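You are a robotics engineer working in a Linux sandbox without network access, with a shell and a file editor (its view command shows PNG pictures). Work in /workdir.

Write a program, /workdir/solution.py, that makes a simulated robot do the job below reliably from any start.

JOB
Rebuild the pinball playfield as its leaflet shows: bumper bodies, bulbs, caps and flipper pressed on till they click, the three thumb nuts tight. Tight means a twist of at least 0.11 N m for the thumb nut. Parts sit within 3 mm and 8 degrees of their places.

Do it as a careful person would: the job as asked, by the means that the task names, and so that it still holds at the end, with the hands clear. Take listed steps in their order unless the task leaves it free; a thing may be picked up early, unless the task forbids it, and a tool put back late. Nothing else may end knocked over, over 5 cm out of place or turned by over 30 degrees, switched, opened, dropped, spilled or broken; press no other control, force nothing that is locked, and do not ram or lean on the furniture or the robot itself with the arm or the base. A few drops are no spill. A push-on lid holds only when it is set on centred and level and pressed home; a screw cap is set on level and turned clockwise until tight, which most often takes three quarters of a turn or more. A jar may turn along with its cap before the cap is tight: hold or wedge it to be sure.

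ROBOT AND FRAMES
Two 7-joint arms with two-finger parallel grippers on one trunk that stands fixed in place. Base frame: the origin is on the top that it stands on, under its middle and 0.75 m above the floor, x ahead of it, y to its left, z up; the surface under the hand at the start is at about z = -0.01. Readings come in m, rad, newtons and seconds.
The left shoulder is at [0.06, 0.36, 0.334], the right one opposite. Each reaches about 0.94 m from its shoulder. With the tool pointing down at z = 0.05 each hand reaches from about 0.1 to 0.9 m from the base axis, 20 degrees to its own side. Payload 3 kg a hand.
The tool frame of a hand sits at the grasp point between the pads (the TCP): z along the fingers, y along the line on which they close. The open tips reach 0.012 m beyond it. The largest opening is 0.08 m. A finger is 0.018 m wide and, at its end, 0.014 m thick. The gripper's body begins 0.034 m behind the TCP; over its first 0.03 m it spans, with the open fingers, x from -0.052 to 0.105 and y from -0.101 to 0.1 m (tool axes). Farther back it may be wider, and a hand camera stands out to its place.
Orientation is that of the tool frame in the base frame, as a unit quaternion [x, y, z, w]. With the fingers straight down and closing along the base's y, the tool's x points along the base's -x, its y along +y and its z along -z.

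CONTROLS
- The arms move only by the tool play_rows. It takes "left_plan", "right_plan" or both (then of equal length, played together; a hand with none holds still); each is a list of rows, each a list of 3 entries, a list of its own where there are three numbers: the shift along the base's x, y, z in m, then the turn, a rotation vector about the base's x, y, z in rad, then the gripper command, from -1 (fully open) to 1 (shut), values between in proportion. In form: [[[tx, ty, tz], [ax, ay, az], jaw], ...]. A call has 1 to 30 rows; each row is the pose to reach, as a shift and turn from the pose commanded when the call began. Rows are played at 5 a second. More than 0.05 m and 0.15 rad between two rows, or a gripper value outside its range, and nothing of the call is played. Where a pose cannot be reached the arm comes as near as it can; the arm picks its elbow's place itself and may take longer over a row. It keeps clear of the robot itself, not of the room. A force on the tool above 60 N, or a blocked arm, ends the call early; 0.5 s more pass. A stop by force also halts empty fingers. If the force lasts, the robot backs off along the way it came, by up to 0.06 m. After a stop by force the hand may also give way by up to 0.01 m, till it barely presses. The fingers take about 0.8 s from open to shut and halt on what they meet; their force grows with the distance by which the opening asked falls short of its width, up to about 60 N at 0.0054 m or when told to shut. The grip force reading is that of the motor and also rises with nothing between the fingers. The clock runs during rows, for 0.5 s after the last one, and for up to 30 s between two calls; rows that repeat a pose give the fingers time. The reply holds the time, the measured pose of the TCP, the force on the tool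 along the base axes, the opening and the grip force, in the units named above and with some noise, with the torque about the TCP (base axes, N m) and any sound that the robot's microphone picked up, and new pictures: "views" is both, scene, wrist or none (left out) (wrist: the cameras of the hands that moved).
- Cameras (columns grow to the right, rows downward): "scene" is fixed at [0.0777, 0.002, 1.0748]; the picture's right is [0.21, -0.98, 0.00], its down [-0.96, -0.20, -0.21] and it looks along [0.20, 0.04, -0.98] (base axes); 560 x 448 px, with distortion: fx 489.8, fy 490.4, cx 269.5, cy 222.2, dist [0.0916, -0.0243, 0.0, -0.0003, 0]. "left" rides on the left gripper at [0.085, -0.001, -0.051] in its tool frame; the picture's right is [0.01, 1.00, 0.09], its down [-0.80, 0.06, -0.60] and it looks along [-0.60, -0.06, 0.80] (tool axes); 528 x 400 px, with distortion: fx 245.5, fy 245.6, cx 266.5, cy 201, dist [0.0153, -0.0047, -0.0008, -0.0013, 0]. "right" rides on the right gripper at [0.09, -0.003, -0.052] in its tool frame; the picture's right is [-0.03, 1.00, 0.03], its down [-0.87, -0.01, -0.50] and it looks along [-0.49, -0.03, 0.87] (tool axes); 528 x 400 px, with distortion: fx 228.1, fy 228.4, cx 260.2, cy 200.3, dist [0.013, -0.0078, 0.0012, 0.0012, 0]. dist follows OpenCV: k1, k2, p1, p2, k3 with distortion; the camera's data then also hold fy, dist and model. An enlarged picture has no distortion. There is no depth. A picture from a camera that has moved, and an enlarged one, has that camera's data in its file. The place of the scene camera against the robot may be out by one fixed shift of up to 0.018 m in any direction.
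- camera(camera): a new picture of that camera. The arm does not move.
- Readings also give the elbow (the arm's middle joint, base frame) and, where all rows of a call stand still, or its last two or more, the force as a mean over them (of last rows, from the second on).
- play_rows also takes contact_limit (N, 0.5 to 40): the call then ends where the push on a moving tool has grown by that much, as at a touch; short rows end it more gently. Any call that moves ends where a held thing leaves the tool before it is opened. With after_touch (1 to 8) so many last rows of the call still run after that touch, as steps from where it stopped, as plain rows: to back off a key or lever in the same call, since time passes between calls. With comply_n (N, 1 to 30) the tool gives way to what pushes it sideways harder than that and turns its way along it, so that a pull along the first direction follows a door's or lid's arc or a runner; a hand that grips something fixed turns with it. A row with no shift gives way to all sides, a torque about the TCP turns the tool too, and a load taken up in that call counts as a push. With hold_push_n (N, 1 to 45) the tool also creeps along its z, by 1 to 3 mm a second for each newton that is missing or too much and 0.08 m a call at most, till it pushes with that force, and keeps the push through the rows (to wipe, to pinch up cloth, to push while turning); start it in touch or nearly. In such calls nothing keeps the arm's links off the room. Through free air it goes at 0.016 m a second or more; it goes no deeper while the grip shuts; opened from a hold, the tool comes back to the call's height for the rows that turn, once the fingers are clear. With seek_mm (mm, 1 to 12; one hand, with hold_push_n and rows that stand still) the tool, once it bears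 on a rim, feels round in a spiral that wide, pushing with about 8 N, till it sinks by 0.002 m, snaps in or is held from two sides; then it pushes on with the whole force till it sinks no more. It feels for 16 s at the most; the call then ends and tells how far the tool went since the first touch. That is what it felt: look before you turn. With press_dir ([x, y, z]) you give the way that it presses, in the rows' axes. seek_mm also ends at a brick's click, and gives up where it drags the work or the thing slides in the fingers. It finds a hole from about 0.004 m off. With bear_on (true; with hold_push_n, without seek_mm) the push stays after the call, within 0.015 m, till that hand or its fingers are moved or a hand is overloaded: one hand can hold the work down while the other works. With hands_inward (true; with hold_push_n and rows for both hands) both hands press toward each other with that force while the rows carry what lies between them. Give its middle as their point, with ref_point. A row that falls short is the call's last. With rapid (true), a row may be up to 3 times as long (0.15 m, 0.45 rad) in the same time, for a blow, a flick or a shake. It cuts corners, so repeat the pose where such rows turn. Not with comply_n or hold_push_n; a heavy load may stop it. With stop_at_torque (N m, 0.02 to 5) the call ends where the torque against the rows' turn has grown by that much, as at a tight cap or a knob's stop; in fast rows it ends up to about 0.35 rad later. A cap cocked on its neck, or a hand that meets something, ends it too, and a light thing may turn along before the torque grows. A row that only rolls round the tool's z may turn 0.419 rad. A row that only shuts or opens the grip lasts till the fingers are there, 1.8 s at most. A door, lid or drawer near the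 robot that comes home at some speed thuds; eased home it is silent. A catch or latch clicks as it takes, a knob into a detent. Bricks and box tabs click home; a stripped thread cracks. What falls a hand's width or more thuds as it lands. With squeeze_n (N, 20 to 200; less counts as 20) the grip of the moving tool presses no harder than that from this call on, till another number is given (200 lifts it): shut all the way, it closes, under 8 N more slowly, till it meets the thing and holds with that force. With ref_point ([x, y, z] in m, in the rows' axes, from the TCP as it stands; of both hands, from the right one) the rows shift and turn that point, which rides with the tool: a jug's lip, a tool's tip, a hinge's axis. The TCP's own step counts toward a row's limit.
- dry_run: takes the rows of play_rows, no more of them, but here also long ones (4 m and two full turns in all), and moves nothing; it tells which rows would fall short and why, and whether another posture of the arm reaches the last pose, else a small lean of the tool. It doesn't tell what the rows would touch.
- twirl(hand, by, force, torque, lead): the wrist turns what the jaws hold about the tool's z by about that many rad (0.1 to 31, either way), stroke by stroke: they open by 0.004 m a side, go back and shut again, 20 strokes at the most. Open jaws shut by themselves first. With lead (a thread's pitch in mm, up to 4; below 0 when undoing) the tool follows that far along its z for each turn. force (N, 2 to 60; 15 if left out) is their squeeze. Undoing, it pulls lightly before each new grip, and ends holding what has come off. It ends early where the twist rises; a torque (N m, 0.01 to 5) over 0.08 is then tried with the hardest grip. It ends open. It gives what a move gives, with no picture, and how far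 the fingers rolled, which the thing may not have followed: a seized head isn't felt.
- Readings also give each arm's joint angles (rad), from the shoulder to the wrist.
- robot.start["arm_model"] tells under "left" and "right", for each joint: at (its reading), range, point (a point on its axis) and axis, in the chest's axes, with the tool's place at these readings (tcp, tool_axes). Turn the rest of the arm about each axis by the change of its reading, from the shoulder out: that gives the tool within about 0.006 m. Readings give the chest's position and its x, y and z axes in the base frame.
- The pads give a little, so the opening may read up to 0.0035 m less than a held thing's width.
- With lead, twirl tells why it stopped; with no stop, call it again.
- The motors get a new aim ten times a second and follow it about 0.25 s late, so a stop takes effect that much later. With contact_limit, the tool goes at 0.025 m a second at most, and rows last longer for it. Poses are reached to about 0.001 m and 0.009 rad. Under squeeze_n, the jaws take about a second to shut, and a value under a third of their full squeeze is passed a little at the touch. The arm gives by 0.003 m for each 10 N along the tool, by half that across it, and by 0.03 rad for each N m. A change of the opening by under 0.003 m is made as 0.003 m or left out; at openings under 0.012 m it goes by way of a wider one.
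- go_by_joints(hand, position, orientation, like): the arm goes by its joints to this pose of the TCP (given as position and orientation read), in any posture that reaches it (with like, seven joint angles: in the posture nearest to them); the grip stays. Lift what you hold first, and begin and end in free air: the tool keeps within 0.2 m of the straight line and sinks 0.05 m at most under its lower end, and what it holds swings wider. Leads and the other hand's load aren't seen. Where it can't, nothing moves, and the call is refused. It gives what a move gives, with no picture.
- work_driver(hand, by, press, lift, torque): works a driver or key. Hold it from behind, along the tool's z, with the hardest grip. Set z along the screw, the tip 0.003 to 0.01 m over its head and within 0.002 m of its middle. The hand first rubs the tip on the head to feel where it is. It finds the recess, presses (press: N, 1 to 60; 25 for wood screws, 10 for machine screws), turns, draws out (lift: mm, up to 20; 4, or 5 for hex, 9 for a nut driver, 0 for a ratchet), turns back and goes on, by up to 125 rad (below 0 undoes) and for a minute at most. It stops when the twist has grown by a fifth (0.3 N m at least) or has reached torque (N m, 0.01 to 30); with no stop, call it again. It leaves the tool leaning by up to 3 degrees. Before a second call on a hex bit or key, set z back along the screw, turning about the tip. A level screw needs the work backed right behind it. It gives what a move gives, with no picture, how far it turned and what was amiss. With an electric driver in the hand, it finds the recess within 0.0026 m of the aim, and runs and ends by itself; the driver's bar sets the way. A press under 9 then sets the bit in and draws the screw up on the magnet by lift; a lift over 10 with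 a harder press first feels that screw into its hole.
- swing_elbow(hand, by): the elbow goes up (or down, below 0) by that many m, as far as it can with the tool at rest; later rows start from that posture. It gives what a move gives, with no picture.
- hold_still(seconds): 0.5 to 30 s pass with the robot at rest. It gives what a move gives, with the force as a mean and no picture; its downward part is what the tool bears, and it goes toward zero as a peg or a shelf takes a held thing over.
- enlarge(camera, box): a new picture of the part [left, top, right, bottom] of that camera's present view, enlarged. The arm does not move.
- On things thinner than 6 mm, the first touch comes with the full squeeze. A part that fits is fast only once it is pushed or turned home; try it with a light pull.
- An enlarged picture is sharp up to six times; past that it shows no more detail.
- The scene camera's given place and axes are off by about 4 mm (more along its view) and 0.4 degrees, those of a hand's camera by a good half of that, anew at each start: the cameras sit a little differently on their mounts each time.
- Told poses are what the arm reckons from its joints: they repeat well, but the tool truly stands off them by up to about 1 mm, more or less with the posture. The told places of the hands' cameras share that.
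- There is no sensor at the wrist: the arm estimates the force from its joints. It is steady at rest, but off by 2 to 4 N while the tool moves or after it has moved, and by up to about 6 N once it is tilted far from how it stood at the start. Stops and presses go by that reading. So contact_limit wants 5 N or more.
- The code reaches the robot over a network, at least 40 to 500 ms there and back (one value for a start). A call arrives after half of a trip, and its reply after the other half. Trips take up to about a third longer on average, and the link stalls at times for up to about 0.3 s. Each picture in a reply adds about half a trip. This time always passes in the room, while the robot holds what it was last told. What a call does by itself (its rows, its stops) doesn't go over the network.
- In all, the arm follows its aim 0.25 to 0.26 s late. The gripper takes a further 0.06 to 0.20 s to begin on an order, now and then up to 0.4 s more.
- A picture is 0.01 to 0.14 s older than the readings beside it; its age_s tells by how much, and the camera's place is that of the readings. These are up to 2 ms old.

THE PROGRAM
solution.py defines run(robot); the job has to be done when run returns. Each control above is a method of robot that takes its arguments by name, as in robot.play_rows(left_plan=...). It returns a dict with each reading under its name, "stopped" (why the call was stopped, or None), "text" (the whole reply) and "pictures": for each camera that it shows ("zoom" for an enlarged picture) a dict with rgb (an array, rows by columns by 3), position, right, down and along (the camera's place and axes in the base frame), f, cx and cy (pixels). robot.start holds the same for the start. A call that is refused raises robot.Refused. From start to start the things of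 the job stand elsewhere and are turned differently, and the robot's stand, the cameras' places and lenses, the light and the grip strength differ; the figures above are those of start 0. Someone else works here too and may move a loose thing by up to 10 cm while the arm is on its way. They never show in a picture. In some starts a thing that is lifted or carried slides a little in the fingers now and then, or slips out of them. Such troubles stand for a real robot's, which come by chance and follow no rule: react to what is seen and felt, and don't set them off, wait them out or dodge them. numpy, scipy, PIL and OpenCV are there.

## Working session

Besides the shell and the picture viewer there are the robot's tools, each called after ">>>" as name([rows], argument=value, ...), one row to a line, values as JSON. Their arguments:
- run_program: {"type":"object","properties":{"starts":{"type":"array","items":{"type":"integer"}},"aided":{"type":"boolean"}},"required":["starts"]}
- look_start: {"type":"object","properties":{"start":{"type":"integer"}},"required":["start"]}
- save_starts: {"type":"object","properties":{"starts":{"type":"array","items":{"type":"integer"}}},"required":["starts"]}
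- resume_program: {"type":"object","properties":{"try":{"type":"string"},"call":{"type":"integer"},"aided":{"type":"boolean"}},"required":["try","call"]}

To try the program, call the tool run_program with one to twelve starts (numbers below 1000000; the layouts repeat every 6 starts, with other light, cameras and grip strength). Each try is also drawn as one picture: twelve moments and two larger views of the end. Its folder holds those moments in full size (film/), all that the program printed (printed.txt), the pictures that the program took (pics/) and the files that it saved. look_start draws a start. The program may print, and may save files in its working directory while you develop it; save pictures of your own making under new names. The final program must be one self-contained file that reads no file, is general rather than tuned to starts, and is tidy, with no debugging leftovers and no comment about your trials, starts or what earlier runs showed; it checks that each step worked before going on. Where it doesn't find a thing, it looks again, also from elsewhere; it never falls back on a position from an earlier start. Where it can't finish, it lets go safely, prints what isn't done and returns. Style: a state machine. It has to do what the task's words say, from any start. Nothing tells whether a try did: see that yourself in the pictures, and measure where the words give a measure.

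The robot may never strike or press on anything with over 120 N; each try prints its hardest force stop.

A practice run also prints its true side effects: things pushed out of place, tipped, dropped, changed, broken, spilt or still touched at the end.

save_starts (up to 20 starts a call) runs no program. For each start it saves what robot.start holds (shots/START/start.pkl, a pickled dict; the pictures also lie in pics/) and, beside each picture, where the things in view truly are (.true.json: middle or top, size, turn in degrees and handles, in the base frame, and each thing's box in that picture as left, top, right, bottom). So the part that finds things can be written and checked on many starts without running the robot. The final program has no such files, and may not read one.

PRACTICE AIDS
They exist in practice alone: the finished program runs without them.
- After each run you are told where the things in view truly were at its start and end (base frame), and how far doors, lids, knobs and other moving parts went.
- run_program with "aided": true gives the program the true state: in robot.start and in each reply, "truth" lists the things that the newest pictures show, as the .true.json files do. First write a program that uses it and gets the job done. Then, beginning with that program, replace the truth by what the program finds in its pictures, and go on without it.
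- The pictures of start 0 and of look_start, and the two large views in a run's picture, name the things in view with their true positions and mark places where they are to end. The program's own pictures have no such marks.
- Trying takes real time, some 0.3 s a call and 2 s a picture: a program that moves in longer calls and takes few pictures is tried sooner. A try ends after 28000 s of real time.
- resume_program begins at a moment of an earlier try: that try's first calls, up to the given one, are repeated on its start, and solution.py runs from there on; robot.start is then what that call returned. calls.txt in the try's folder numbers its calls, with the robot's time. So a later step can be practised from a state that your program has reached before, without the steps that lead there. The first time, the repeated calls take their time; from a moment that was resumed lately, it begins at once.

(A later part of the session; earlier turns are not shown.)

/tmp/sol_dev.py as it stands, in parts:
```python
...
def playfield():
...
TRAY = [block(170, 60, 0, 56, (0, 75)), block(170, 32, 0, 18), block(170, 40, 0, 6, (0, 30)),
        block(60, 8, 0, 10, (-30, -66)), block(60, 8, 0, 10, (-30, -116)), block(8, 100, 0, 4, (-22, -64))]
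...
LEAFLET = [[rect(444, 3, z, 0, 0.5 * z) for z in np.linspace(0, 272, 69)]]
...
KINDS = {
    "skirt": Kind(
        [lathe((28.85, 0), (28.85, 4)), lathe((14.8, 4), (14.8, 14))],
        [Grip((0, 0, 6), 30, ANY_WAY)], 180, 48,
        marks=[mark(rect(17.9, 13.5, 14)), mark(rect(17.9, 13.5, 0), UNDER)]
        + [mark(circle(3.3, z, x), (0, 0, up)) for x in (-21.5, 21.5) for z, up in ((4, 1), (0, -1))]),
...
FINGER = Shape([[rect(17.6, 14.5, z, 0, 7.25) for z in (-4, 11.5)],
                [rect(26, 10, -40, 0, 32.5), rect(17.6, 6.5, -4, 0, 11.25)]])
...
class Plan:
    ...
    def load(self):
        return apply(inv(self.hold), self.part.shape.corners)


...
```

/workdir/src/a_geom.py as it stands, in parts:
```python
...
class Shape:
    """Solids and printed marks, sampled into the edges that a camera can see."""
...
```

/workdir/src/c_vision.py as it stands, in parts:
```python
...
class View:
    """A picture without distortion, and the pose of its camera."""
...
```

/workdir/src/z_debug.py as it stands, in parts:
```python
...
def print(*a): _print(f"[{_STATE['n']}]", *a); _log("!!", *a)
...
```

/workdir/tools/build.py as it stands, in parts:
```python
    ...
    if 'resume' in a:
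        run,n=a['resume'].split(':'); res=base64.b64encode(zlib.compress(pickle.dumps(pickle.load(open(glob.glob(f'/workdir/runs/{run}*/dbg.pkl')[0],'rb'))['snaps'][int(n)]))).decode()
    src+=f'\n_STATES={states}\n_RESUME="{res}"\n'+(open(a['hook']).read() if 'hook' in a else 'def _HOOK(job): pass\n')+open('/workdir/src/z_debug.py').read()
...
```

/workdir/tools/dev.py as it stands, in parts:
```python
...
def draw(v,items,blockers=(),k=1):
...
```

```bash
cd /workdir && cut -c1-220 runs/009_start0/log.txt | grep -v "enlarge$" | head -170
```

```text
== find_playfield yellow skirt at (-75, 42) (after call 0)
 1 t1.3 play_ l (3, [-13.1, 0.0, 113.0])  P [469.8, 346.0, 380.0] F [1.2, -0.2, 0.7] w 79.9 {"left joints allow a turn about the tool's z of": '[4.712, -2.967]'} 
 2 t2.5 play_ r (2, [-81.2, 0.0, 16.7])  P [470.0, -53.3, 380.2] F [2.4, 0.3, -1.6] w 79.9 {"right joints allow a turn about the tool's z of": '[1.396, -4.189]'} 
 3 t5.0 play_ l (8, [-29.3, 191.5, -20.0])  P [441.0, 537.9, 359.6] F [1.5, 0.2, 1.2] w 79.9 {"left joints allow a turn about the tool's z of": '[4.014, -2.618]'} 
 4 t7.4 play_ r (8, [-46.5, 96.0, -13.9])  P [422.9, 43.1, 365.9] F [1.9, -0.9, -0.5] w 79.9 {"right joints allow a turn about the tool's z of": '[1.571, -4.014]'} 
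    fit#0 playfield 0.83 [400.26  48.55  10.19 -92.92   0.1    0.02] d [-1.73  2.56  5.19  0.1  -0.02  2.08]
== measure_playfield yellow skirt at (-75, 42) (after call 5)
 6 t14.4 play_ r (7, [-102.7, -19.2, -88.7])  P [320.4, 23.1, 277.0] F [0.4, 0.7, -1.3] w 79.9 {"right joints allow a turn about the tool's z of": '[2.269, -4.887]'} 
    fit#1 playfield 0.91 [389.53  43.8   42.14 -92.9    0.02   0.13] d [-5.57 -1.72 -5.46 -0.09 -0.1   0.02]
== find_leaflet yellow skirt at (-75, 42) (after call 7)
 8 t18.6 play_ r (7, [108.0, 23.3, 95.1])  P [429.1, 46.3, 372.0] F [0.1, 1.4, -3.0] w 79.9 {"right joints allow a turn about the tool's z of": '[1.047, -4.712]'} 
    fit#2 leaflet 0.75 [596.82  64.18  -1.35 -92.93  -0.12  -0.73] d [ 4.69 -2.74  1.65 -0.08  0.74 -0.03]
== calibrate yellow skirt at (-75, 42) (after call 9)
 10 t21.8 play_ r (8, [-79.3, 35.4, -142.5])  P [348.7, 82.4, 230.2] F [1.3, 0.2, -1.6] w 79.9 {"right joints allow a turn about the tool's z of": '[0.0, -5.934]'} 
    fit#3 playfield 0.91 [396.1   45.97  33.02 -92.9   -0.05   0.11] d [ 1.24 -0.04 -0.75 -0.06 -0.11 -0.01]
 12 t25.6 play_ r (11, [83.8, -10.4, -53.6])  P [433.5, 71.6, 176.6] F [1.3, 0.1, -1.0] w 79.9 {"right joints allow a turn about the tool's z of": '[1.571, -4.712]'} 
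    fit#4 playfield 0.94 [396.87  46.61  31.45 -92.91   0.2    0.1 ] d [ 2.01  0.52 -2.33  0.2  -0.11 -0.01]
 14 t29.7 play_ r (13, [-54.4, 59.6, 133.4])  P [379.2, 131.0, 310.1] F [0.8, -0.6, -1.9] w 79.9 {"right joints allow a turn about the tool's z of": '[2.443, -3.665]'} 
    fit#5 playfield 0.93 [394.04  48.03  33.39 -92.96   0.18  -0.19] d [-0.73  1.95 -0.38  0.19  0.18 -0.07]
 16 t33.3 play_ r (11, [40.6, -129.8, -88.4])  P [419.5, 1.5, 221.3] F [2.2, -0.3, -1.2] w 79.9 {"right joints allow a turn about the tool's z of": '[4.014, -2.793]'} 
    fit#6 playfield 0.86 [394.89  44.74  32.8  -92.96   0.04   0.07] d [-0.01  0.   -0.    0.   -0.    0.  ]
 18 t37.6 play_ r (14, [-69.2, 11.8, -29.3])  P [349.9, 13.1, 192.0] F [1.7, 0.8, -0.7] w 79.9 {"right joints allow a turn about the tool's z of": '[5.411, -0.873]'} 
    fit#7 playfield 0.90 [394.06  43.44  31.44 -92.94  -0.18  -0.02] d [-0.75 -2.54 -2.34 -0.18  0.03 -0.05]
 20 t45.2 play_ r (30, [147.6, -363.1, 110.7])  P [497.7, -349.8, 302.6] F [1.8, 1.4, -2.0] w 79.9 {"right joints allow a turn about the tool's z of": '[4.014, -2.269]'} 
 21 t49.2 play_ r (16, [-56.9, -187.5, 57.3])  P [440.5, -537.7, 360.0] F [2.3, 0.1, -2.0] w 79.9 {"right joints allow a turn about the tool's z of": '[3.316, -3.142]'} 
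 22 t52.5 go_by r   P [440.6, -537.5, 359.8] F [1.5, 1.8, -1.4] w 79.9  
 23 t57.3 play_ l (20, [-130.5, -518.0, -155.3])  P [309.9, 19.9, 204.4] F [1.4, 0.1, 1.9] w 79.9 {"left joints allow a turn about the tool's z of": '[5.585, -0.873]'} 
    fit#8 playfield 0.92 [389.08  40.4   32.53 -93.19  -0.04  -0.13] d [ 0. -0. -0. -0. -0.  0.]
 25 t61.0 play_ l (11, [104.3, 38.4, -35.9])  P [414.5, 58.6, 168.4] F [0.9, 0.4, 1.9] w 79.9 {"left joints allow a turn about the tool's z of": '[4.712, -1.571]'} 
    fit#9 playfield 0.92 [390.17  44.83  34.5  -93.2    0.07  -0.07] d [-0.  0.  0. -0. -0. -0.]
 27 t64.9 play_ l (12, [15.7, -41.0, 140.3])  P [430.0, 17.5, 309.0] F [-0.2, 0.3, 1.0] w 79.9 {"left joints allow a turn about the tool's z of": '[3.142, -2.443]'} 
    fit#10 playfield 0.94 [393.3   47.51  37.53 -93.27   0.1   -0.  ] d [-0.01  0.    0.02 -0.01 -0.01  0.  ]
 29 t68.5 play_ l (11, [20.2, 87.9, -111.7])  P [450.7, 104.7, 197.1] F [0.5, -1.2, 2.0] w 79.9 {"left joints allow a turn about the tool's z of": '[1.571, -4.014]'} 
    fit#11 playfield 0.91 [397.3   51.79  32.51 -93.17   0.11   0.14] d [ 0.    0.01  0.   -0.    0.    0.  ]
 31 t73.0 play_ l (15, [-82.9, -68.0, -11.3])  P [367.1, 37.1, 185.6] F [1.8, 0.9, 2.0] w 79.9 {"left joints allow a turn about the tool's z of": '[0.873, -5.411]'} 
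    fit#12 playfield 0.93 [398.8   44.55  34.83 -93.21  -0.14   0.11] d [ 3.95 -1.44  1.05 -0.14 -0.1  -0.32]
   scale 0.9554082301200076 [395.17  45.01  28.27 -93.11   0.     0.  ] [ 1.74  0.54  4.17 -0.09  0.03 -0.09] [-0.26 -1.95 -1.23  0.11 -0.16  0.12]
== find_tray yellow skirt at (-75, 42) (after call 32)
 33 dry every row is in reach
 34 t77.1 play_ l (10, [53.1, -265.6, 71.0])  P [420.4, -228.7, 256.2] F [0.3, 0.5, 1.4] w 79.9 {"left joints allow a turn about the tool's z of": '[1.745, -4.363]'} 
    fit#13 tray 0.60 [ 445.26 -213.51  -10.32  -93.18   -0.02   -0.04] d [ 1.19 -4.42 -0.37 -0.02  0.04  4.94]
    fit#14 ring 0.72 [ 518.82 -174.81   44.05  -93.21   -0.28   -0.19] d [-0.23  0.67 -2.37 -0.27  0.21 -0.04]
    fit#15 ring 0.76 [ 514.19 -260.41   44.16  -93.12    0.23   -0.68] d [-0.46  0.09 -2.26  0.27  0.66  0.05]
    fit#16 bulb 1.00 [ 448.95 -147.49    9.18  -92.96    0.27   -0.22] d [ 0.09 -0.35  1.45  0.28  0.21  0.22]
    fit#17 bulb 1.00 [ 446.41 -190.07    8.47  -92.96   -0.18    0.12] d [ 0.31 -0.06  0.74 -0.19 -0.11  0.21]
    fit#18 target 0.82 [ 443.29 -256.49    7.    -93.15    0.11   -0.07] d [ 0.43 -0.08 -0.73  0.11  0.06  0.03]
== survey yellow skirt at (-75, 42) (after call 40)
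 41 dry every row is in reach
 42 t83.0 play_ l (4, [-1.5, 1.3, -9.4])  P [419.2, -227.9, 247.5] F [0.4, 0.6, 1.4] w 79.9 {"left joints allow a turn about the tool's z of": '[1.745, -4.363]'} 
    fit#19 skirt 0.15 [253.64 -80.64  -9.92  47.01  -0.09  -0.06] d [ 0.34  0.43  0.02  0.02 -0.11  2.12]
    fit#20 skirt 0.20 [399.82 -59.2  -10.13  30.16   0.04  -0.03] d [ 1.02 -0.21 -0.18 -0.05  0.02 -2.73]
    fit#21 skirt 0.29 [ 440.05 -268.89   -9.83   16.99    0.07    0.03] d [ 1.9   1.23  0.12  0.    0.08 -9.89]
    fit#22 skirt 0.12 [ 293.84 -237.38  -10.03  -21.48    0.05    0.02] d [-0.51  0.44 -0.08  0.04  0.04 -6.37]
    fit#23 skirt 0.15 [469.81 -69.12 -10.02  -2.99  -0.05  -0.  ] d [ 1.04  0.73 -0.08 -0.   -0.05 -5.87]
    fit#24 skirt 0.18 [349.22 -56.81  -9.92 -90.99  -0.12  -0.1 ] d [ 1.49  1.44  0.03 -0.11  0.1   2.12]
    fit#25 flipper 0.49 [ 277.58 -155.7    -9.86  -30.47   -0.4     0.65] d [-0.66  0.28 -0.1   0.38 -0.67 -3.35]
    fit#26 flipper 0.33 [ 402.11 -199.05   -9.8   -57.57   -0.19   -0.47] d [ 1.92 -2.03  0.12 -0.42  0.29 -0.46]
    fit#27 post 0.26 [590.01 -83.03 -10.09 -97.04   0.     0.71] d [-0.2  -0.93 -0.14 -0.06 -0.71 -3.92]
    fit#28 shield 0.93 [ 363.33 -180.46   -1.54  -93.13    0.84    0.63] d [ 2.42 -1.24  8.4   0.8  -0.67 -0.03]
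    fit#29 nut 0.28 [474.07 -88.57  -9.93 -94.2   -0.13  -0.05] d [ 0.08 -0.33  0.01 -0.12  0.06 -1.09]
    fit#30 nut 0.29 [456.49 -71.9   -9.96 -92.51   0.2    0.02] d [ 2.75 -0.26 -0.02  0.19 -0.03  0.61]
    fit#31 nut 0.24 [411.4  -69.53  -9.95 -89.7   -0.01  -0.  ] d [ 0.71 -0.62 -0.   -0.01  0.    3.41]
    fit#32 nut 0.28 [426.9  -70.41  -9.92 -88.51  -0.06   0.04] d [ 0.98 -0.07  0.02 -0.06 -0.04  4.61]
    fit#33 nut 0.34 [437.12 -70.71 -10.02 -95.89   0.51  -0.01] d [-1.18  0.04 -0.07  0.51 -0.03 -2.78]
    fit#34 nut 0.20 [393.26 -68.64  -9.91 -89.73  -0.22  -0.  ] d [ 1.41 -0.68  0.03 -0.22  0.01  3.38]
 60 dry every row is in reach
 61 t97.7 play_ l (7, [-176.6, 8.1, -0.7])  P [242.0, -218.8, 246.2] F [1.8, -0.3, 1.7] w 79.9 {"left joints allow a turn about the tool's z of": '[1.92, -4.189]'} 
    fit#35 skirt 0.33 [ 446.91 -161.98   -9.94  -96.21   -0.09    0.04] d [-0.24 -0.48  0.   -0.09 -0.03 -3.1 ]
    fit#36 skirt 0.07 [286.43 -30.93  -9.96 -87.23  -0.02   0.06] d [-0.32  0.34 -0.02 -0.02 -0.06  5.88]
    fit#37 skirt 0.20 [304.94 -52.76  -9.88  63.06   0.02   0.1 ] d [ 0.73 -0.06  0.07  0.02  0.1  -5.82]
    fit#38 skirt 0.19 [446.15 -59.46  -9.85  57.67  -0.02  -0.04] d [  2.55  -0.5    0.1    0.    -0.05 -17.22]
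    fit#39 skirt 0.16 [ 292.04 -237.65   -9.95  -11.62   -0.09   -0.02] d [ 0.08  0.6  -0.   -0.04 -0.08 -2.51]
    fit#40 skirt 0.14 [381.56 -55.86  -9.98 -63.01  -0.04   0.03] d [-4.72 -1.38 -0.04 -0.02 -0.05  0.1 ]
    fit#41 flipper 0.49 [ 278.48 -155.85   -9.48  -30.37   -0.26   -0.93] d [ 0.06 -0.02  0.46 -0.93  0.27  2.74]
    fit#42 flipper 0.09 [ 123.04 -368.85   -9.94 -109.75    0.     -0.03] d [-1.25  0.27  0.01  0.01  0.03  1.37]
    fit#43 flipper 0.19 [ 153.29 -333.19   -9.98   76.6    -0.01   -0.02] d [ 1.09  2.61 -0.04  0.   -0.02  1.72]
    fit#44 flipper 0.25 [ 350.08 -169.53   -9.87  135.38    0.01    0.04] d [ 5.05 -1.81  0.08 -0.03  0.02  0.5 ]
    fit#45 nut 0.90 [ 297.73 -238.86   -9.13  -90.99   -0.02   -0.07] d [-0.83  0.12  0.81 -0.02  0.07  2.12]
    fit#46 nut 0.89 [243.38 -72.56  -9.12 -93.37   0.08  -0.03] d [ 0.22 -0.32  0.82  0.08  0.03 -0.25]
    fit#47 nut 0.14 [451.47 -85.4   -9.83 -94.38  -0.08   0.12] d [ 0.32  0.01  0.12 -0.09 -0.11 -1.27]
    fit#48 nut 0.06 [408.36 -82.18  -9.97 -91.37  -0.11  -0.01] d [ 0.29  0.01 -0.03 -0.11  0.01  1.75]
    fit#49 nut 0.87 [ 300.31  -25.55   -9.94 -110.83   -0.06   -1.48] d [  1.24  -1.79   0.01   0.24   1.46 -17.72]
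    fit#50 nut 0.07 [384.47 -80.91  -9.95 -91.34  -0.01   0.01] d [ 0.85  0.01 -0.   -0.01 -0.01  1.77]
 79 dry every row is in reach
 80 t112.7 play_ l (8, [-66.1, 185.0, 0.6])  P [176.7, -33.7, 247.5] F [2.2, -0.1, 1.0] w 79.9 {"left joints allow a turn about the tool's z of": '[1.396, -2.793]'} 
    fit#51 skirt 0.10 [294.17 125.37  -9.83  -3.75   0.03   0.13] d [ 0.37  0.17  0.12  0.13  0.02 -0.64]
    fit#52 skirt 0.08 [291.66 -32.45  -9.97  76.07   0.     0.02] d [-0.71  0.35 -0.02  0.    0.02  1.19]
    fit#53 skirt 0.09 [287.58  42.61  -9.84  30.37   0.14   0.08] d [0.01 1.41 0.11 0.   0.16 3.49]
    fit#54 skirt 0.11 [295.51 -16.15  -9.95 -94.45  -0.01   0.05] d [ 0.58 -1.88 -0.01 -0.02 -0.05 -1.34]
    fit#55 skirt 0.16 [296.66 140.8   -9.98  -1.96  -0.13   0.02] d [-0.15  0.25 -0.03  0.02 -0.13  1.15]
    fit#56 skirt 0.15 [309.22 -53.71  -9.94   8.92   0.05   0.08] d [0.5  1.42 0.   0.08 0.06 6.03]
    fit#57 flipper 0.26 [   7.42    3.95   -9.79 -102.92   -0.08   -0.17] d [-1.37  2.56  0.15 -0.03  0.19  2.19]
    fit#58 flipper 0.44 [ 279.11 -155.66   -9.88  -30.53    0.57    0.94] d [-1.44  0.15  0.16  1.1  -0.01  2.58]
    fit#59 flipper 0.54 [ 275.24 -154.9    -9.69  -30.18   -0.57   -1.11] d [-2.45  0.42  0.17 -1.24  0.1   2.93]
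    fit#60 flipper 0.21 [ 43.67   8.11 -10.08 -76.8   -0.09   0.07] d [ 0.71 -0.82 -0.17 -0.07 -0.09 -1.68]
    fit#61 post 0.76 [248.8  133.42  -9.23 -94.94   0.18  -0.05] d [-0.92 -1.34  0.71  0.18  0.04 -1.83]
    fit#62 post 0.76 [207.06  60.36  -9.1  -95.28   0.13  -0.04] d [ 0.09 -0.33  0.84  0.13  0.03 -2.17]
    fit#63 post 0.70 [169.35 179.66  -9.47 -94.85   0.16  -0.04] d [ 0.16 -0.72  0.48  0.16  0.02 -1.73]
    fit#64 nut 0.95 [169.81  -8.5   -9.27 -90.88   0.09   0.19] d [-0.55  0.44  0.67  0.08 -0.2   2.23]
 96 dry every row is in reach
 97 t126.3 play_ l (11, [143.7, 223.6, -17.9])  P [320.1, 189.6, 229.3] F [1.0, 0.0, 1.5] w 79.9 {"left joints allow a turn about the tool's z of": '[1.047, -5.236]'} 
    fit#65 skirt 0.40 [353.86 241.32 -10.23  59.52  -0.16  -0.16] d [ 0.57  0.8  -0.28  0.06 -0.22  2.63]
    fit#66 skirt 0.91 [300.04 358.39 -10.83  41.38   0.16  -0.19] d [-0.29  0.51 -0.88 -0.24 -0.03 -9.5 ]
    fit#67 skirt 0.12 [260.83 113.08  -9.98 -75.21   0.07   0.14] d [ 1.36 -0.29 -0.04  0.1  -0.11 -6.1 ]
    fit#68 skirt 0.29 [301.46  43.59  -9.89   9.22   0.27  -0.01] d [ 1.56  0.69  0.06 -0.05  0.26  0.34]
    fit#69 skirt 0.43 [301.3  358.17  -9.95  29.81  -0.33  -0.04] d [-1.95  0.48 -0.01  0.12 -0.32  2.93]
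    fit#70 skirt 0.30 [302.47 149.31  -9.61  -2.18   0.37  -0.18] d [ 1.77  0.93  0.33 -0.18  0.37 -5.06]
    fit#71 flipper 0.39 [ 50.27 279.79  -9.94 -39.68  -0.35   0.12] d [ 0.79 -0.17 -0.11 -0.13 -0.35 -0.57]
    fit#72 flipper 0.12 [130.47 345.53  -9.92  43.88  -0.01  -0.01] d [-0.92  1.9   0.02 -0.   -0.01 -1.  ]
    fit#73 flipper 0.10 [ 125.48  327.7    -9.95 -117.33   -0.03    0.01] d [-1.61 -2.15 -0.01 -0.03  0.   -0.22]
    fit#74 flipper 0.33 [341.37 163.48  -9.92 -31.15   0.24   0.27] d [-1.25 -0.09  0.08  0.36  0.06  1.97]
 109 dry every row is in reach
 110 t138.1 play_ l (13, [87.9, 64.3, 17.5])  P [407.9, 254.2, 247.1] F [-0.3, -0.5, 1.3] w 79.9 {"left joints allow a turn about the tool's z of": '[2.443, -4.189]'} 
    fit#75 skirt 0.92 [358.6  243.96 -10.89 -79.64   0.05   0.04] d [-0.4  -0.52 -0.94  0.06 -0.03  1.47]
    fit#76 body 0.74 [451.48 198.45  -4.76 -91.26  -1.2    0.37] d [ 0.02  1.48  5.18 -1.21 -0.32  1.85]
    fit#77 cap 0.48 [452.77 191.35 -10.75 -87.33   0.58  -0.03] d [-0.43  0.11 -0.8   0.58  0.02  5.79]
    fit#78 cap 0.98 [539.51 195.06  -8.81 -94.6   -0.09   0.15] d [-0.38  0.29  1.13 -0.1  -0.15 -1.49]
    fit#79 body 0.53 [443.57 297.91 -10.27 -93.98   0.02   0.01] d [-1.4  -0.43 -0.32  0.02 -0.01 -0.87]
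    fit#80 cap 0.43 [443.33 296.93 -10.46 -85.12  -0.01  -0.05] d [ 0.22 -0.2  -0.52 -0.01  0.05  7.99]
 116 dry every row is in reach
 117 t144.6 play_ l (8, [182.8, -18.4, -0.3])  P [590.9, 235.8, 246.3] F [-0.4, 0.1, 2.5] w 79.9 {"left joints allow a turn about the tool's z of": '[2.793, -3.316]'} 
    fit#81 body 0.80 [444.59 297.13  -4.8  -92.9   -0.07  -0.6 ] d [ 2.5   0.18  5.14 -0.04  0.61  0.22]
    fit#82 cap 0.53 [434.47 296.67 -11.27 -91.06   0.01   1.15] d [-0.75 -0.48 -1.33 -0.04 -1.15  2.05]
    fit#83 cap 0.96 [632.57 327.44  -9.06 -94.61  -0.17   0.06] d [-0.31 -0.46  0.89 -0.17 -0.05 -1.5 ]
    fit#84 flipper 0.25 [721.63 252.11  -9.95 163.81   0.13   0.49] d [ 0.27 -0.15 -0.01 -0.51  0.   -1.08]
    fit#85 flipper 0.32 [726.05 251.72  -9.91 -29.42  -0.39  -0.81] d [ 2.51 -0.08 -0.01 -0.9   0.04 -2.31]
    fit#86 flipper 0.36 [699.92 252.84  -9.91 -29.28  -0.52  -1.06] d [ 2.26  0.35 -0.04 -1.17  0.1   3.83]
   missing [('flipper', 'white')]
 124 t153.2 play_ l (17, [-150.4, 301.7, 113.7])  P [440.3, 536.8, 360.7] F [0.1, -1.5, 0.6] w 79.9 {"left joints allow a turn about the tool's z of": '[3.316, -3.316]'} 
 125 t157.6 play_ r (18, [27.8, 609.4, 42.4])  P [468.2, 72.1, 402.6] F [1.0, 0.8, -1.5] w 79.9 {"right joints allow a turn about the tool's z of": '[0.698, -4.887]'} 
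```

```bash
cd /workdir && grep -h -E "scale|missing" runs/009_start*/log.txt
```

```text
   scale 0.9554082301200076 [395.17  45.01  28.27 -93.11   0.     0.  ] [ 1.74  0.54  4.17 -0.09  0.03 -0.09] [-0.26 -1.95 -1.23  0.11 -0.16  0.12]
   missing [('flipper', 'white')]
   scale 0.9331101485981245 [367.38  42.92  30.91 -93.61   0.     0.  ] [ 0.41 -1.28  7.19  0.08  0.07 -0.29] [ 2.   -3.2  -1.07  0.01  0.05 -0.06]
   missing [('body', 'red'), ('body', 'blue'), ('flipper', 'white')]
   scale 1.0478814090587951 [354.44  64.57  40.15 -79.36   0.     0.  ] [ 2.6  -1.16  0.64  0.01 -0.    0.09] [ 0.16 -0.5  -3.31  0.16  0.16 -0.16]
   missing [('body', 'blue'), ('cap', 'red'), ('flipper', 'white')]
   scale 0.9820318815298373 [396.55   3.78  31.41 -99.82   0.     0.  ] [ 2.07  1.48 -1.76  0.02 -0.16 -0.08] [-0.04  0.54 -3.13  0.22 -0.09 -0.05]
   missing [('body', 'red'), ('flipper', 'white'), ('nut', 'brass')]
   scale 0.9975103476074384 [371.14  54.97  31.14 -91.45   0.     0.  ] [-1.78  0.68  0.39  0.13 -0.15 -0.04] [-2.52 -1.06  2.57  0.17 -0.16 -0.21]
   missing [('flipper', 'white')]
   scale 1.0751150611712645 [385.49  14.11  33.04 -94.2    0.     0.  ] [1.3  0.28 1.36 0.15 0.06 0.06] [ 1.04 -1.55  3.55  0.22 -0.18 -0.27]
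   missing [('flipper', 'white')]
```

```bash
cd /workdir && cat tools/dev.py tools/bundle.py; ls runs/009_start0 runs/009_start0/pics | head -20; cat runs/009_start0/pics/$(ls runs/009_start0/pics | grep json | sed -n 5p)
```

```text
import sys,pickle,glob,json,time; sys.path.insert(0,'/workdir/tools')
from u import tile,save
import numpy as np
np.set_printoptions(precision=2,suppress=True,linewidth=170)
_src=''.join(open(f).read() for f in sorted(glob.glob('/workdir/src/[0a-y]_*.py')))
open('/tmp/sol_dev.py','w').write(_src); sys.path.insert(0,'/tmp')
from sol_dev import *
def told(p):
    T=np.eye(4); T[:3,:3]=Rotation.from_matrix(np.array([p['right'],p['down'],p['along']]).T).as_matrix(); T[:3,3]=np.array(p['position'])*1000; return T
def toolT(p):
    T=np.eye(4); T[:3,:3]=Rotation.from_quat(p['Q']).as_matrix(); T[:3,3]=np.array(p['P'])*1000; return T
def draw(v,items,blockers=(),k=1):
    im=cv2.resize(v.rgb,None,fx=k,fy=k,interpolation=cv2.INTER_CUBIC) if k!=1 else v.rgb.copy()
    for sh,T in items:
        P,uv,n=v.outline(sh,T,blockers)
        if not len(P): continue
        z=v.pixels_per_mm(P.mean(0))
        o=v.nearest_edges(uv,n,3)
        for q,e in zip(uv,o):
            x,y=np.round((q+.5)*k-.5).astype(int)
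            im[y:y+2,x:x+2]=(0,255,0) if abs(e)<2.5*np.hypot(.4,.07*z) else (255,0,255)
    return im
def six(T): return np.r_[T[:3,3],Rotation.from_matrix(T[:3,:3]).as_euler('ZYX',degrees=True)]
from dev import *
def bundle(build,g,groups,S,reaches=(2,1.5,1,.7,.5,.4,.3,.3),sig=1.0,verbose=True):
    """groups: list of dict(views,T,blockers,S?) ; g: dict of params"""
    keys=list(g); g=dict(g); g0=dict(g); K=len(keys)
    for it,reach in enumerate(reaches):
        sh=Shape(*build(**g)); dP=[]
        for k in keys:
            # same sample fractions on perturbed edges
            dP.append((pts_like(build(**{**g,k:g[k]+1e-3}),build(**g),sh)-sh.points)/1e-3)
        dP=np.array(dP).reshape(K,len(sh.points),3)
        Js=[];rs=[];ws=[];tot=0
        for j,G in enumerate(groups):
            s=G.get('S',S); F=G['T']@np.diag([s,s,s,1])
            for v in G['views']:
                i=sh.visible(F,v.eye,G.get('blockers',()))
                P=apply(F,sh.points[i]); uv=v.project(P); al=v.project(P+sh.tangents[i]@F[:3,:3].T)-uv
                k=v.shows(uv)&(norm(al,axis=1)>.25*v.f/norm(P-v.eye,axis=1))
                if k.sum()<5: continue
                i,P,uv,n=i[k],P[k],uv[k],unit(al[k,::-1]*(1,-1))
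                z=v.pixels_per_mm(P.mean(0)); win=max(2.5,reach*z); noise=np.hypot(.4,.07*z)
                o=v.nearest_edges(uv,n,win); ok=np.isfinite(o); tot+=len(o)
                l=apply(inv(v.camera),P); sl=(np.c_[n,-(n*l[:,:2]).sum(1)/l[:,2]]*v.f/l[:,2:])@v.camera[:3,:3].T
                J=np.zeros((len(P),K+6*len(groups)))
                J[:,:K]=((dP[:,i]@F[:3,:3].T)*sl).sum(2).T
                J[:,K+6*j:K+6*j+6]=np.c_[sl,np.cross(P-apply(F,sh.centre),sl)]
                Js.append(J[ok]/noise); rs.append(o[ok]/noise); ws.append(np.full(ok.sum(),max(1,win/4/noise)))
        J=np.vstack(Js); r=np.concatenate(rs); w0=np.concatenate(ws); x=np.zeros(J.shape[1])
        st=np.r_[np.full(K,1/sig**2),np.concatenate([G.get('stiff',[.1,.1,.1,30,30,30]) for G in groups])]; pull=np.r_[[g0[k]-g[k] for k in keys],np.zeros(6*len(groups))]
        for soft in (3,2,1,1,1,1):
            w=1/(1+((r-J@x)/w0/soft)**2)*.2
            x=np.linalg.solve((J.T*w)@J+np.diag(st),J.T@(w*r)+st*pull)
        for a,k in enumerate(keys): g[k]+=x[a]
        for j,G in enumerate(groups): G['T']=twist(x[K+6*j:K+6*j+6],apply(G['T'],sh.centre*G.get('S',S)))@G['T']
    if verbose: print('support %.2f med %.2f'%((abs(r-J@x)<2.5).sum()/tot,np.median(abs(r-J@x))),{k:round(float(v),2) for k,v in g.items()})
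    return g
def ab(m):
    A=[];B=[]
    for s in m[0]:
        a=np.array(s); b=np.roll(a,-1,1)
        A+=[a.reshape(-1,3),a[:-1].reshape(-1,3)]; B+=[b.reshape(-1,3),a[1:].reshape(-1,3)]
    for l,n in m[1]: A.append(l[:-1]); B.append(l[1:])
    return np.vstack(A),np.vstack(B)
def pts_like(m1,m0,sh):
    a,b=ab(m0); L=norm(b-a,axis=1); e=np.cumsum(L); al=np.arange(0,e[-1],sh.radius**.5/3.5)[1:]; i=np.searchsorted(e,al)
    a,b=ab(m1); return b[i]+(a-b)[i]*((e[i]-al)/L[i])[:,None]
runs/009_start0:
calls.txt
dbg.pkl
film
film.png
log.txt
pics
printed.txt
solution.py

runs/009_start0/pics:
000_left.json
000_left.png
000_right.json
000_right.png
000_scene.json
000_scene.png
006_zoom.json
006_zoom.png
009_zoom.json
{"position": [0.2294, -0.0238, 0.2949], "right": [-0.4096, 0.9123, -0.01], "down": [0.5843, 0.2708, 0.765], "along": [0.7007, 0.3075, -0.6439], "f": 432.5, "cx": 265.9, "cy": 329.7, "age_s": 0.037}
```

```bash
cd /workdir && cat tools/pm.py; python3 -c "
import json
d=json.load(open('shots/0/pics/000_scene.true.json'))
print(json.dumps(d)[:3500])"
```

```text
from bundle import *
def bat(r0,r1,l,z):
    a=np.arccos((11-5.5)/46); t=np.linspace(-a,a,9); h=np.linspace(a,2*np.pi-a,15)
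    return apply(pose(yaw=200),np.r_[np.c_[l+r1*np.cos(t),r1*np.sin(t),0*t+z],np.c_[r0*np.cos(h),r0*np.sin(h),0*h+z]])
def skirt(h=4,c=.01,hr=14.8,H=14,w=17.9,d=13.5,hole=3.3,hx=21.5,R=28.85):
    return [lathe((R,0),(R,h-c),(R-c,h),(hr,h),(hr,H))],[mark(rect(w,d,H)),mark(rect(w,d,0),(0,0,-1))]+[mark(circle(hole,z,x),(0,0,n)) for x in(-hx,hx) for z,n in((h,1),(0,-1))]
def ring(ri=16,H=9,c=1,c2=1,hi=4,rr=2.4,rl=51,tl=2,tr=1,R=27.9,hx=21.5):
    return [lathe((ri,.1),(ri,0),(R-c2,0),(R,c2),(R,H-c),(R-c,H),(ri,hi),(ri,0.2))]+[lathe((tr,-rl),(rr,tl-rl),(rr,0),at=(x,0)) for x in(-hx,hx)],[]
def body(nr=15.5,nh=22.8,sh=28.9,R=24.8,c=1,ri=22.1,fh=31,br=6.6,bh=28.9,bb=6.5,H=39):
    return [lathe((bb,5),(bb,0),(nr,0),(nr,nh),(R,sh),(R,H-c),(R-c,H),(ri,H),(ri,fh),(br,bh),(br,6))],[]
def bulb(pr=2.8,pl=7,h1=12,r2=5.2,h2=15,r3=3,h3=17.2,H=18,R=5.9):
    return [lathe((pr,-pl),(pr,0)),lathe((R,0),(R,h1),(r2,h2),(r3,h3),(.5,H))],[]
def cap(h1=19,r2=26.3,H=23,wr=23,yr=5.7,ri=25,R=27.9):
    return [lathe((ri,8),(ri,0),(R,0),(R,h1),(r2,H))],[mark(circle(wr,H)),mark(circle(yr,H))]
def target(D=10,H=32,tw=16,td=6,tl=11,bz=17,r1=12,r2=8,r3=4,W=28):
    F=pose(0,-D/2,bz,0,0,90)
    return [block(W,D,0,H),block(tw,td,-tl,0)],[mark(apply(F,circle(r,0)),(0,-1,0)) for r in(r1,r2,r3)]
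def flipper(r0=11,r1=5.5,H=22,c=1,b0=11,b1=17,bw=.6,hw=8.6,hx=0,hy=0,l=46):
    return [[bat(r0+d,r1+d,l,z) for d,z in((0,0),(0,b0),(bw,b0),(bw,b1),(0,b1),(0,H-c),(-c,H))]],[mark(rect(hw,hw,0,hx,hy),(0,0,-1))]
def post(rb=7.9,wr=6,b0=14,b1=18,br=8,ur=6.5,H=26,hole=2.8,hb=3,R=7.9):
    return [lathe((hb,5),(hb,0),(rb,0),(wr,b0),(br,b0),(br,b1),(ur,b1),(R,H),(hole,H),(hole,6))],[]
def nut(h1=11,tr=7,H=13,hole=2.7,c=1,R=8.7):
    return [lathe((hole,5),(hole,0),(R-c,0),(R,c),(R,h1),(tr,H),(hole,H),(hole,6))],[]
SH=dict(x0=60,y0=-83,x1=85,x2=117,y2=-64,y3=23,x4=98,y5=-50,hr=3.2,t=4,a0=103,b0=1,a1=80.6,b1=-36.4,a2=88.7,b2=-34.9,a3=86,b3=-60.4,a4=100.3,b4=-25.8,a5=92.5,b5=-27.8)
def shield(x0=60,y0=-83,x1=85,x2=117,y2=-64,y3=23,x4=98,y5=-50,hr=3.2,t=4,a0=103,b0=1,a1=80.6,b1=-36.4,a2=88.7,b2=-34.9,a3=86,b3=-60.4,a4=100.3,b4=-25.8,a5=92.5,b5=-27.8):
    P=[(x0,y0),(x1,y0),(x2,y2),(x2,y3),(x4,y3),(x0,y5)]
    return [[polygon(P,0),polygon(P,t)]],[mark(circle(hr,z,*c),(0,0,n)) for c in((70,-72),(107,-52),(107,12)) for z,n in((t,1),(0,-1))]+[mark(polygon([(a0,b0),(a1,b1),(a2,b2),(a3,b3),(a4,b4),(a5,b5)],t))]
import inspect
def defaults(f,drop=1):
    d={k:v.default for k,v in inspect.signature(f).parameters.items()}; return dict(list(d.items())[:len(d)-drop])
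def sec(h,y0,y1,z): return rect(2*h,y1-y0,z,0,(y0+y1)/2)
FING=Shape([[sec(8.8,0,14.5,-4),sec(8.8,0,14.3,11.5)],[sec(12.3,22,31.5,-30),sec(8.8,8,14.5,-4)]])
def fingers(T,w): return [(FING,T@pose(0,w/2)),(FING,T@pose(0,-w/2,0,180))]
{"time_s": 0.0, "things": [{"name": "bumper skirt", "centre": [0.358, 0.244, -0.003], "size": [0.055, 0.055, 0.013], "yaw": -80.0, "tilt": 0, "foot_top_z": [-0.01, 0.004], "box": [173, 168, 199, 192]}, {"name": "bumper ring", "centre": [0.52, -0.174, 0.023], "size": [0.053, 0.053, 0.057], "yaw": -93.0, "tilt": 0, "foot_top_z": [-0.006, 0.052], "box": [374, 129, 399, 153]}, {"name": "bumper skirt", "centre": [0.3, 0.359, -0.003], "size": [0.055, 0.055, 0.013], "yaw": -139.0, "tilt": 0, "foot_top_z": [-0.01, 0.004], "box": [117, 182, 142, 207]}, {"name": "bumper ring", "centre": [0.515, -0.26, 0.023], "size": [0.053, 0.053, 0.057], "yaw": -93.0, "tilt": 0, "foot_top_z": [-0.006, 0.052], "box": [412, 138, 439, 163]}, {"name": "green post", "centre": [0.169, 0.181, 0.003], "size": [0.015, 0.015, 0.025], "yaw": 95.0, "tilt": 0, "foot_top_z": [-0.01, 0.015], "box": [188, 263, 197, 272]}, {"name": "green post", "centre": [0.249, 0.134, 0.003], "size": [0.015, 0.015, 0.025], "yaw": 88.0, "tilt": 0, "foot_top_z": [-0.01, 0.015], "box": [218, 231, 226, 240]}, {"name": "green post", "centre": [0.207, 0.061, 0.003], "size": [0.015, 0.015, 0.025], "yaw": 57.0, "tilt": 0, "foot_top_z": [-0.01, 0.015], "box": [247, 257, 254, 266]}, {"name": "slingshot shield", "centre": [0.365, -0.18, 0.002], "size": [0.054, 0.101, 0.004], "yaw": -93.0, "tilt": 0, "foot_top_z": [0.0, 0.004], "box": [356, 194, 390, 236]}, {"name": "purple target", "centre": [0.444, -0.256, 0.017], "size": [0.027, 0.01, 0.042], "yaw": -93.0, "tilt": 0, "foot_top_z": [-0.003, 0.038], "box": [407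, 180, 424, 191]}, {"name": "red bumper body", "centre": [0.451, 0.198, 0.009], "size": [0.045, 0.045, 0.037], "yaw": 68.0, "tilt": 0, "foot_top_z": [-0.01, 0.027], "box": [203, 131, 224, 153]}, {"name": "white bulb", "centre": [0.45, -0.146, 0.012], "size": [0.011, 0.011, 0.024], "yaw": 87.0, "tilt": 0, "foot_top_z": [0.0, 0.024], "box": [362, 170, 368, 177]}, {"name": "red bumper cap", "centre": [0.539, 0.195, 0.001], "size": [0.053, 0.053, 0.022], "yaw": 77.0, "tilt": 0, "foot_top_z": [-0.01, 0.012], "box": [213, 97, 237, 123]}, {"name": "blue bumper body", "centre": [0.442, 0.298, 0.009], "size": [0.045, 0.045, 0.037], "yaw": 66.0, "tilt": 0, "foot_top_z": [-0.01, 0.027], "box": [158, 126, 180, 147]}, {"name": "white bulb", "centre": [0.447, -0.189, 0.012], "size": [0.011, 0.011, 0.024], "yaw": 87.0, "tilt": 0, "foot_top_z": [0.0, 0.024], "box": [381, 175, 388, 182]}, {"name": "blue bumper cap", "centre": [0.632, 0.329, 0.001], "size": [0.053, 0.053, 0.022], "yaw": 63.0, "tilt": 0, "foot_top_z": [-0.01, 0.012], "box": [166, 49, 190, 75]}, {"name": "thumb nut", "centre": [0.17, -0.008, -0.003], "size": [0.017, 0.017, 0.012], "yaw": 115.0, "tilt": 0, "foot_top_z": [-0.01, 0.003], "box": [274, 281, 282, 289]}]}
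```

```bash
cd /workdir && head -12 runs/009_start0/calls.txt | cut -c1-150; ls runs/009_start0/pics | grep png | tr '\n' ' '; du -sh runs/009_start0; df -h /workdir | tail -1
```

```text
1 1.3 s play_rows
2 2.5 s play_rows
3 5.0 s play_rows
4 7.4 s play_rows
5 7.8 s enlarge
6 14.4 s play_rows
7 14.7 s enlarge
8 18.6 s play_rows
9 19.0 s enlarge
10 21.8 s play_rows
11 22.1 s enlarge
12 25.6 s play_rows
000_left.png 000_right.png 000_scene.png 006_zoom.png 009_zoom.png 011_zoom.png 014_zoom.png 016_zoom.png 019_zoom.png 021_zoom.png 024_zoom.png 031_zoom.png 034_zoom.png 037_zoom.png 039_zoom.png 042_zoom.png 045_zoom.png 046_zoom.png 048_zoom.png 049_zoom.png 050_zoom.png 051_zoom.png 054_zoom.png 056_zoom.png 057_zoom.png 058_zoom.png 059_zoom.png 060_zoom.png 061_zoom.png 062_zoom.png 063_zoom.png 065_zoom.png 066_zoom.png 067_zoom.png 068_zoom.png 069_zoom.png 070_zoom.png 071_zoom.png 073_zoom.png 076_zoom.png 077_zoom.png 078_zoom.png 080_zoom.png 081_zoom.png 082_zoom.png 083_zoom.png 084_zoom.png 085_zoom.png 086_zoom.png 088_zoom.png 089_zoom.png 090_zoom.png 091_zoom.png 092_zoom.png 093_zoom.png 094_zoom.png 098_zoom.png 099_zoom.png 100_zoom.png 101_zoom.png 102_zoom.png 103_zoom.png 104_zoom.png 105_zoom.png 106_zoom.png 107_zoom.png 109_zoom.png 110_zoom.png 111_zoom.png 112_zoom.png 113_zoom.png 117_zoom.png 118_zoom.png 119_zoom.png 120_zoom.png 121_zoom.png 122_zoom.png 123_zoom.png 124_zoom.png 125_zoom.png 126_zoom.png 128_zoom.png 131_zoom.png 132_zoom.png 133_zoom.png 134_zoom.png 136_zoom.png 139_zoom.png 140_zoom.png 141_zoom.png 142_zoom.png 143_zoom.png 144_zoom.png 149_zoom.png 150_zoom.png 151_zoom.png 28M	runs/009_start0
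/dev/vda        252G  1.9G   80G   3% /
```

```bash
cd /workdir && cat > tools/rv.py <<'EOF'
from dev import *
import os
class Run:
    def __init__(s,name):
        s.d=glob.glob(f'/workdir/runs/{name}')[0]; D=pickle.load(open(s.d+'/dbg.pkl','rb')); s.fits,s.snaps=D['fits'],D['snaps']; s.meta=D.get('pics')
        ns=[int(l.split()[0]) for l in open(s.d+'/log.txt') if l.strip().endswith('enlarge')]
        fs=sorted(glob.glob(s.d+'/pics/*_zoom.png'),key=lambda f:int(os.path.basename(f).split('_')[0]))
        if len(fs)>len(ns): fs=fs[-len(ns):]
        s.file=dict(zip(ns,fs)); s._sh={}
    def pic(s,n):
        f=s.file[n]; p=dict(s.meta[n]) if s.meta else json.load(open(f[:-3]+'json')); p['rgb']=cv2.imread(f)[...,::-1].copy(); p['n']=n; return p
    def views(s,i): return [View(s.pic(n),c) for n,c in s.fits[i]['views']]
    def shape(s,name,S):
        if (name,S) not in s._sh:
            s._sh[name,S]=FINGER if name=='finger' else Shape(*playfield(),S) if name=='playfield' else Shape(TRAY,(),S) if name=='tray' else Shape(LEAFLET,(),S) if name=='leaflet' else Shape(KINDS[name].solids,KINDS[name].marks,S)
        return s._sh[name,S]
    def blockers(s,i): f=s.fits[i]; return [(s.shape(n,f['scale']),T) for n,T in f['blockers']]
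    def show(s,i,T=None,raw=False,j=-1):
        f=s.fits[i]; v=s.views(i)[j]
        im=v.rgb.copy() if raw else draw(v,[(s.shape(f['name'],f['scale']),f['pose'] if T is None else T)],s.blockers(i))
        cv2.putText(im,f"{s.d.split('/')[-1]} #{i} {f['name']} {f['state']} {f['support']:.2f}",(4,14),0,.45,(255,255,255),2); cv2.putText(im,f"{s.d.split('/')[-1]} #{i} {f['name']} {f['state']} {f['support']:.2f}",(4,14),0,.45,(0,0,0),1)
        return im
def grid(ims,cols=3,k=1.0,out='/tmp/v.png'):
    ims=[cv2.resize(im,(int(528*k),int(400*k)),interpolation=cv2.INTER_AREA) for im in ims]
    while len(ims)%cols: ims.append(0*ims[0])
    cv2.imwrite(out,np.vstack([np.hstack(ims[i:i+cols]) for i in range(0,len(ims),cols)])[...,::-1])
if __name__=='__main__':
    # rv.py RUN items... (12 = fit, 12r = raw, c12 = call picture) [RUN items...] [k=0.7] [cols=3]
    ims=[];o=dict(k=1,cols=3)
    for a in sys.argv[1:]:
        if '=' in a: o[a.split('=')[0]]=float(a.split('=')[1])
        elif '_' in a: R=Run(a.replace('_','_start'))
        elif a[0]=='c': ims.append(R.pic(int(a[1:]))['rgb'])
        else: ims.append(R.show(int(a.rstrip('rf')),raw=a.endswith('r'),j=0 if 'f' in a else -1))
    grid(ims,min(len(ims),int(o['cols'])),o['k'])
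EOF
python3 tools/rv.py 009_0 76 79r 81 25 59r 13
```

```text
(no output)
```

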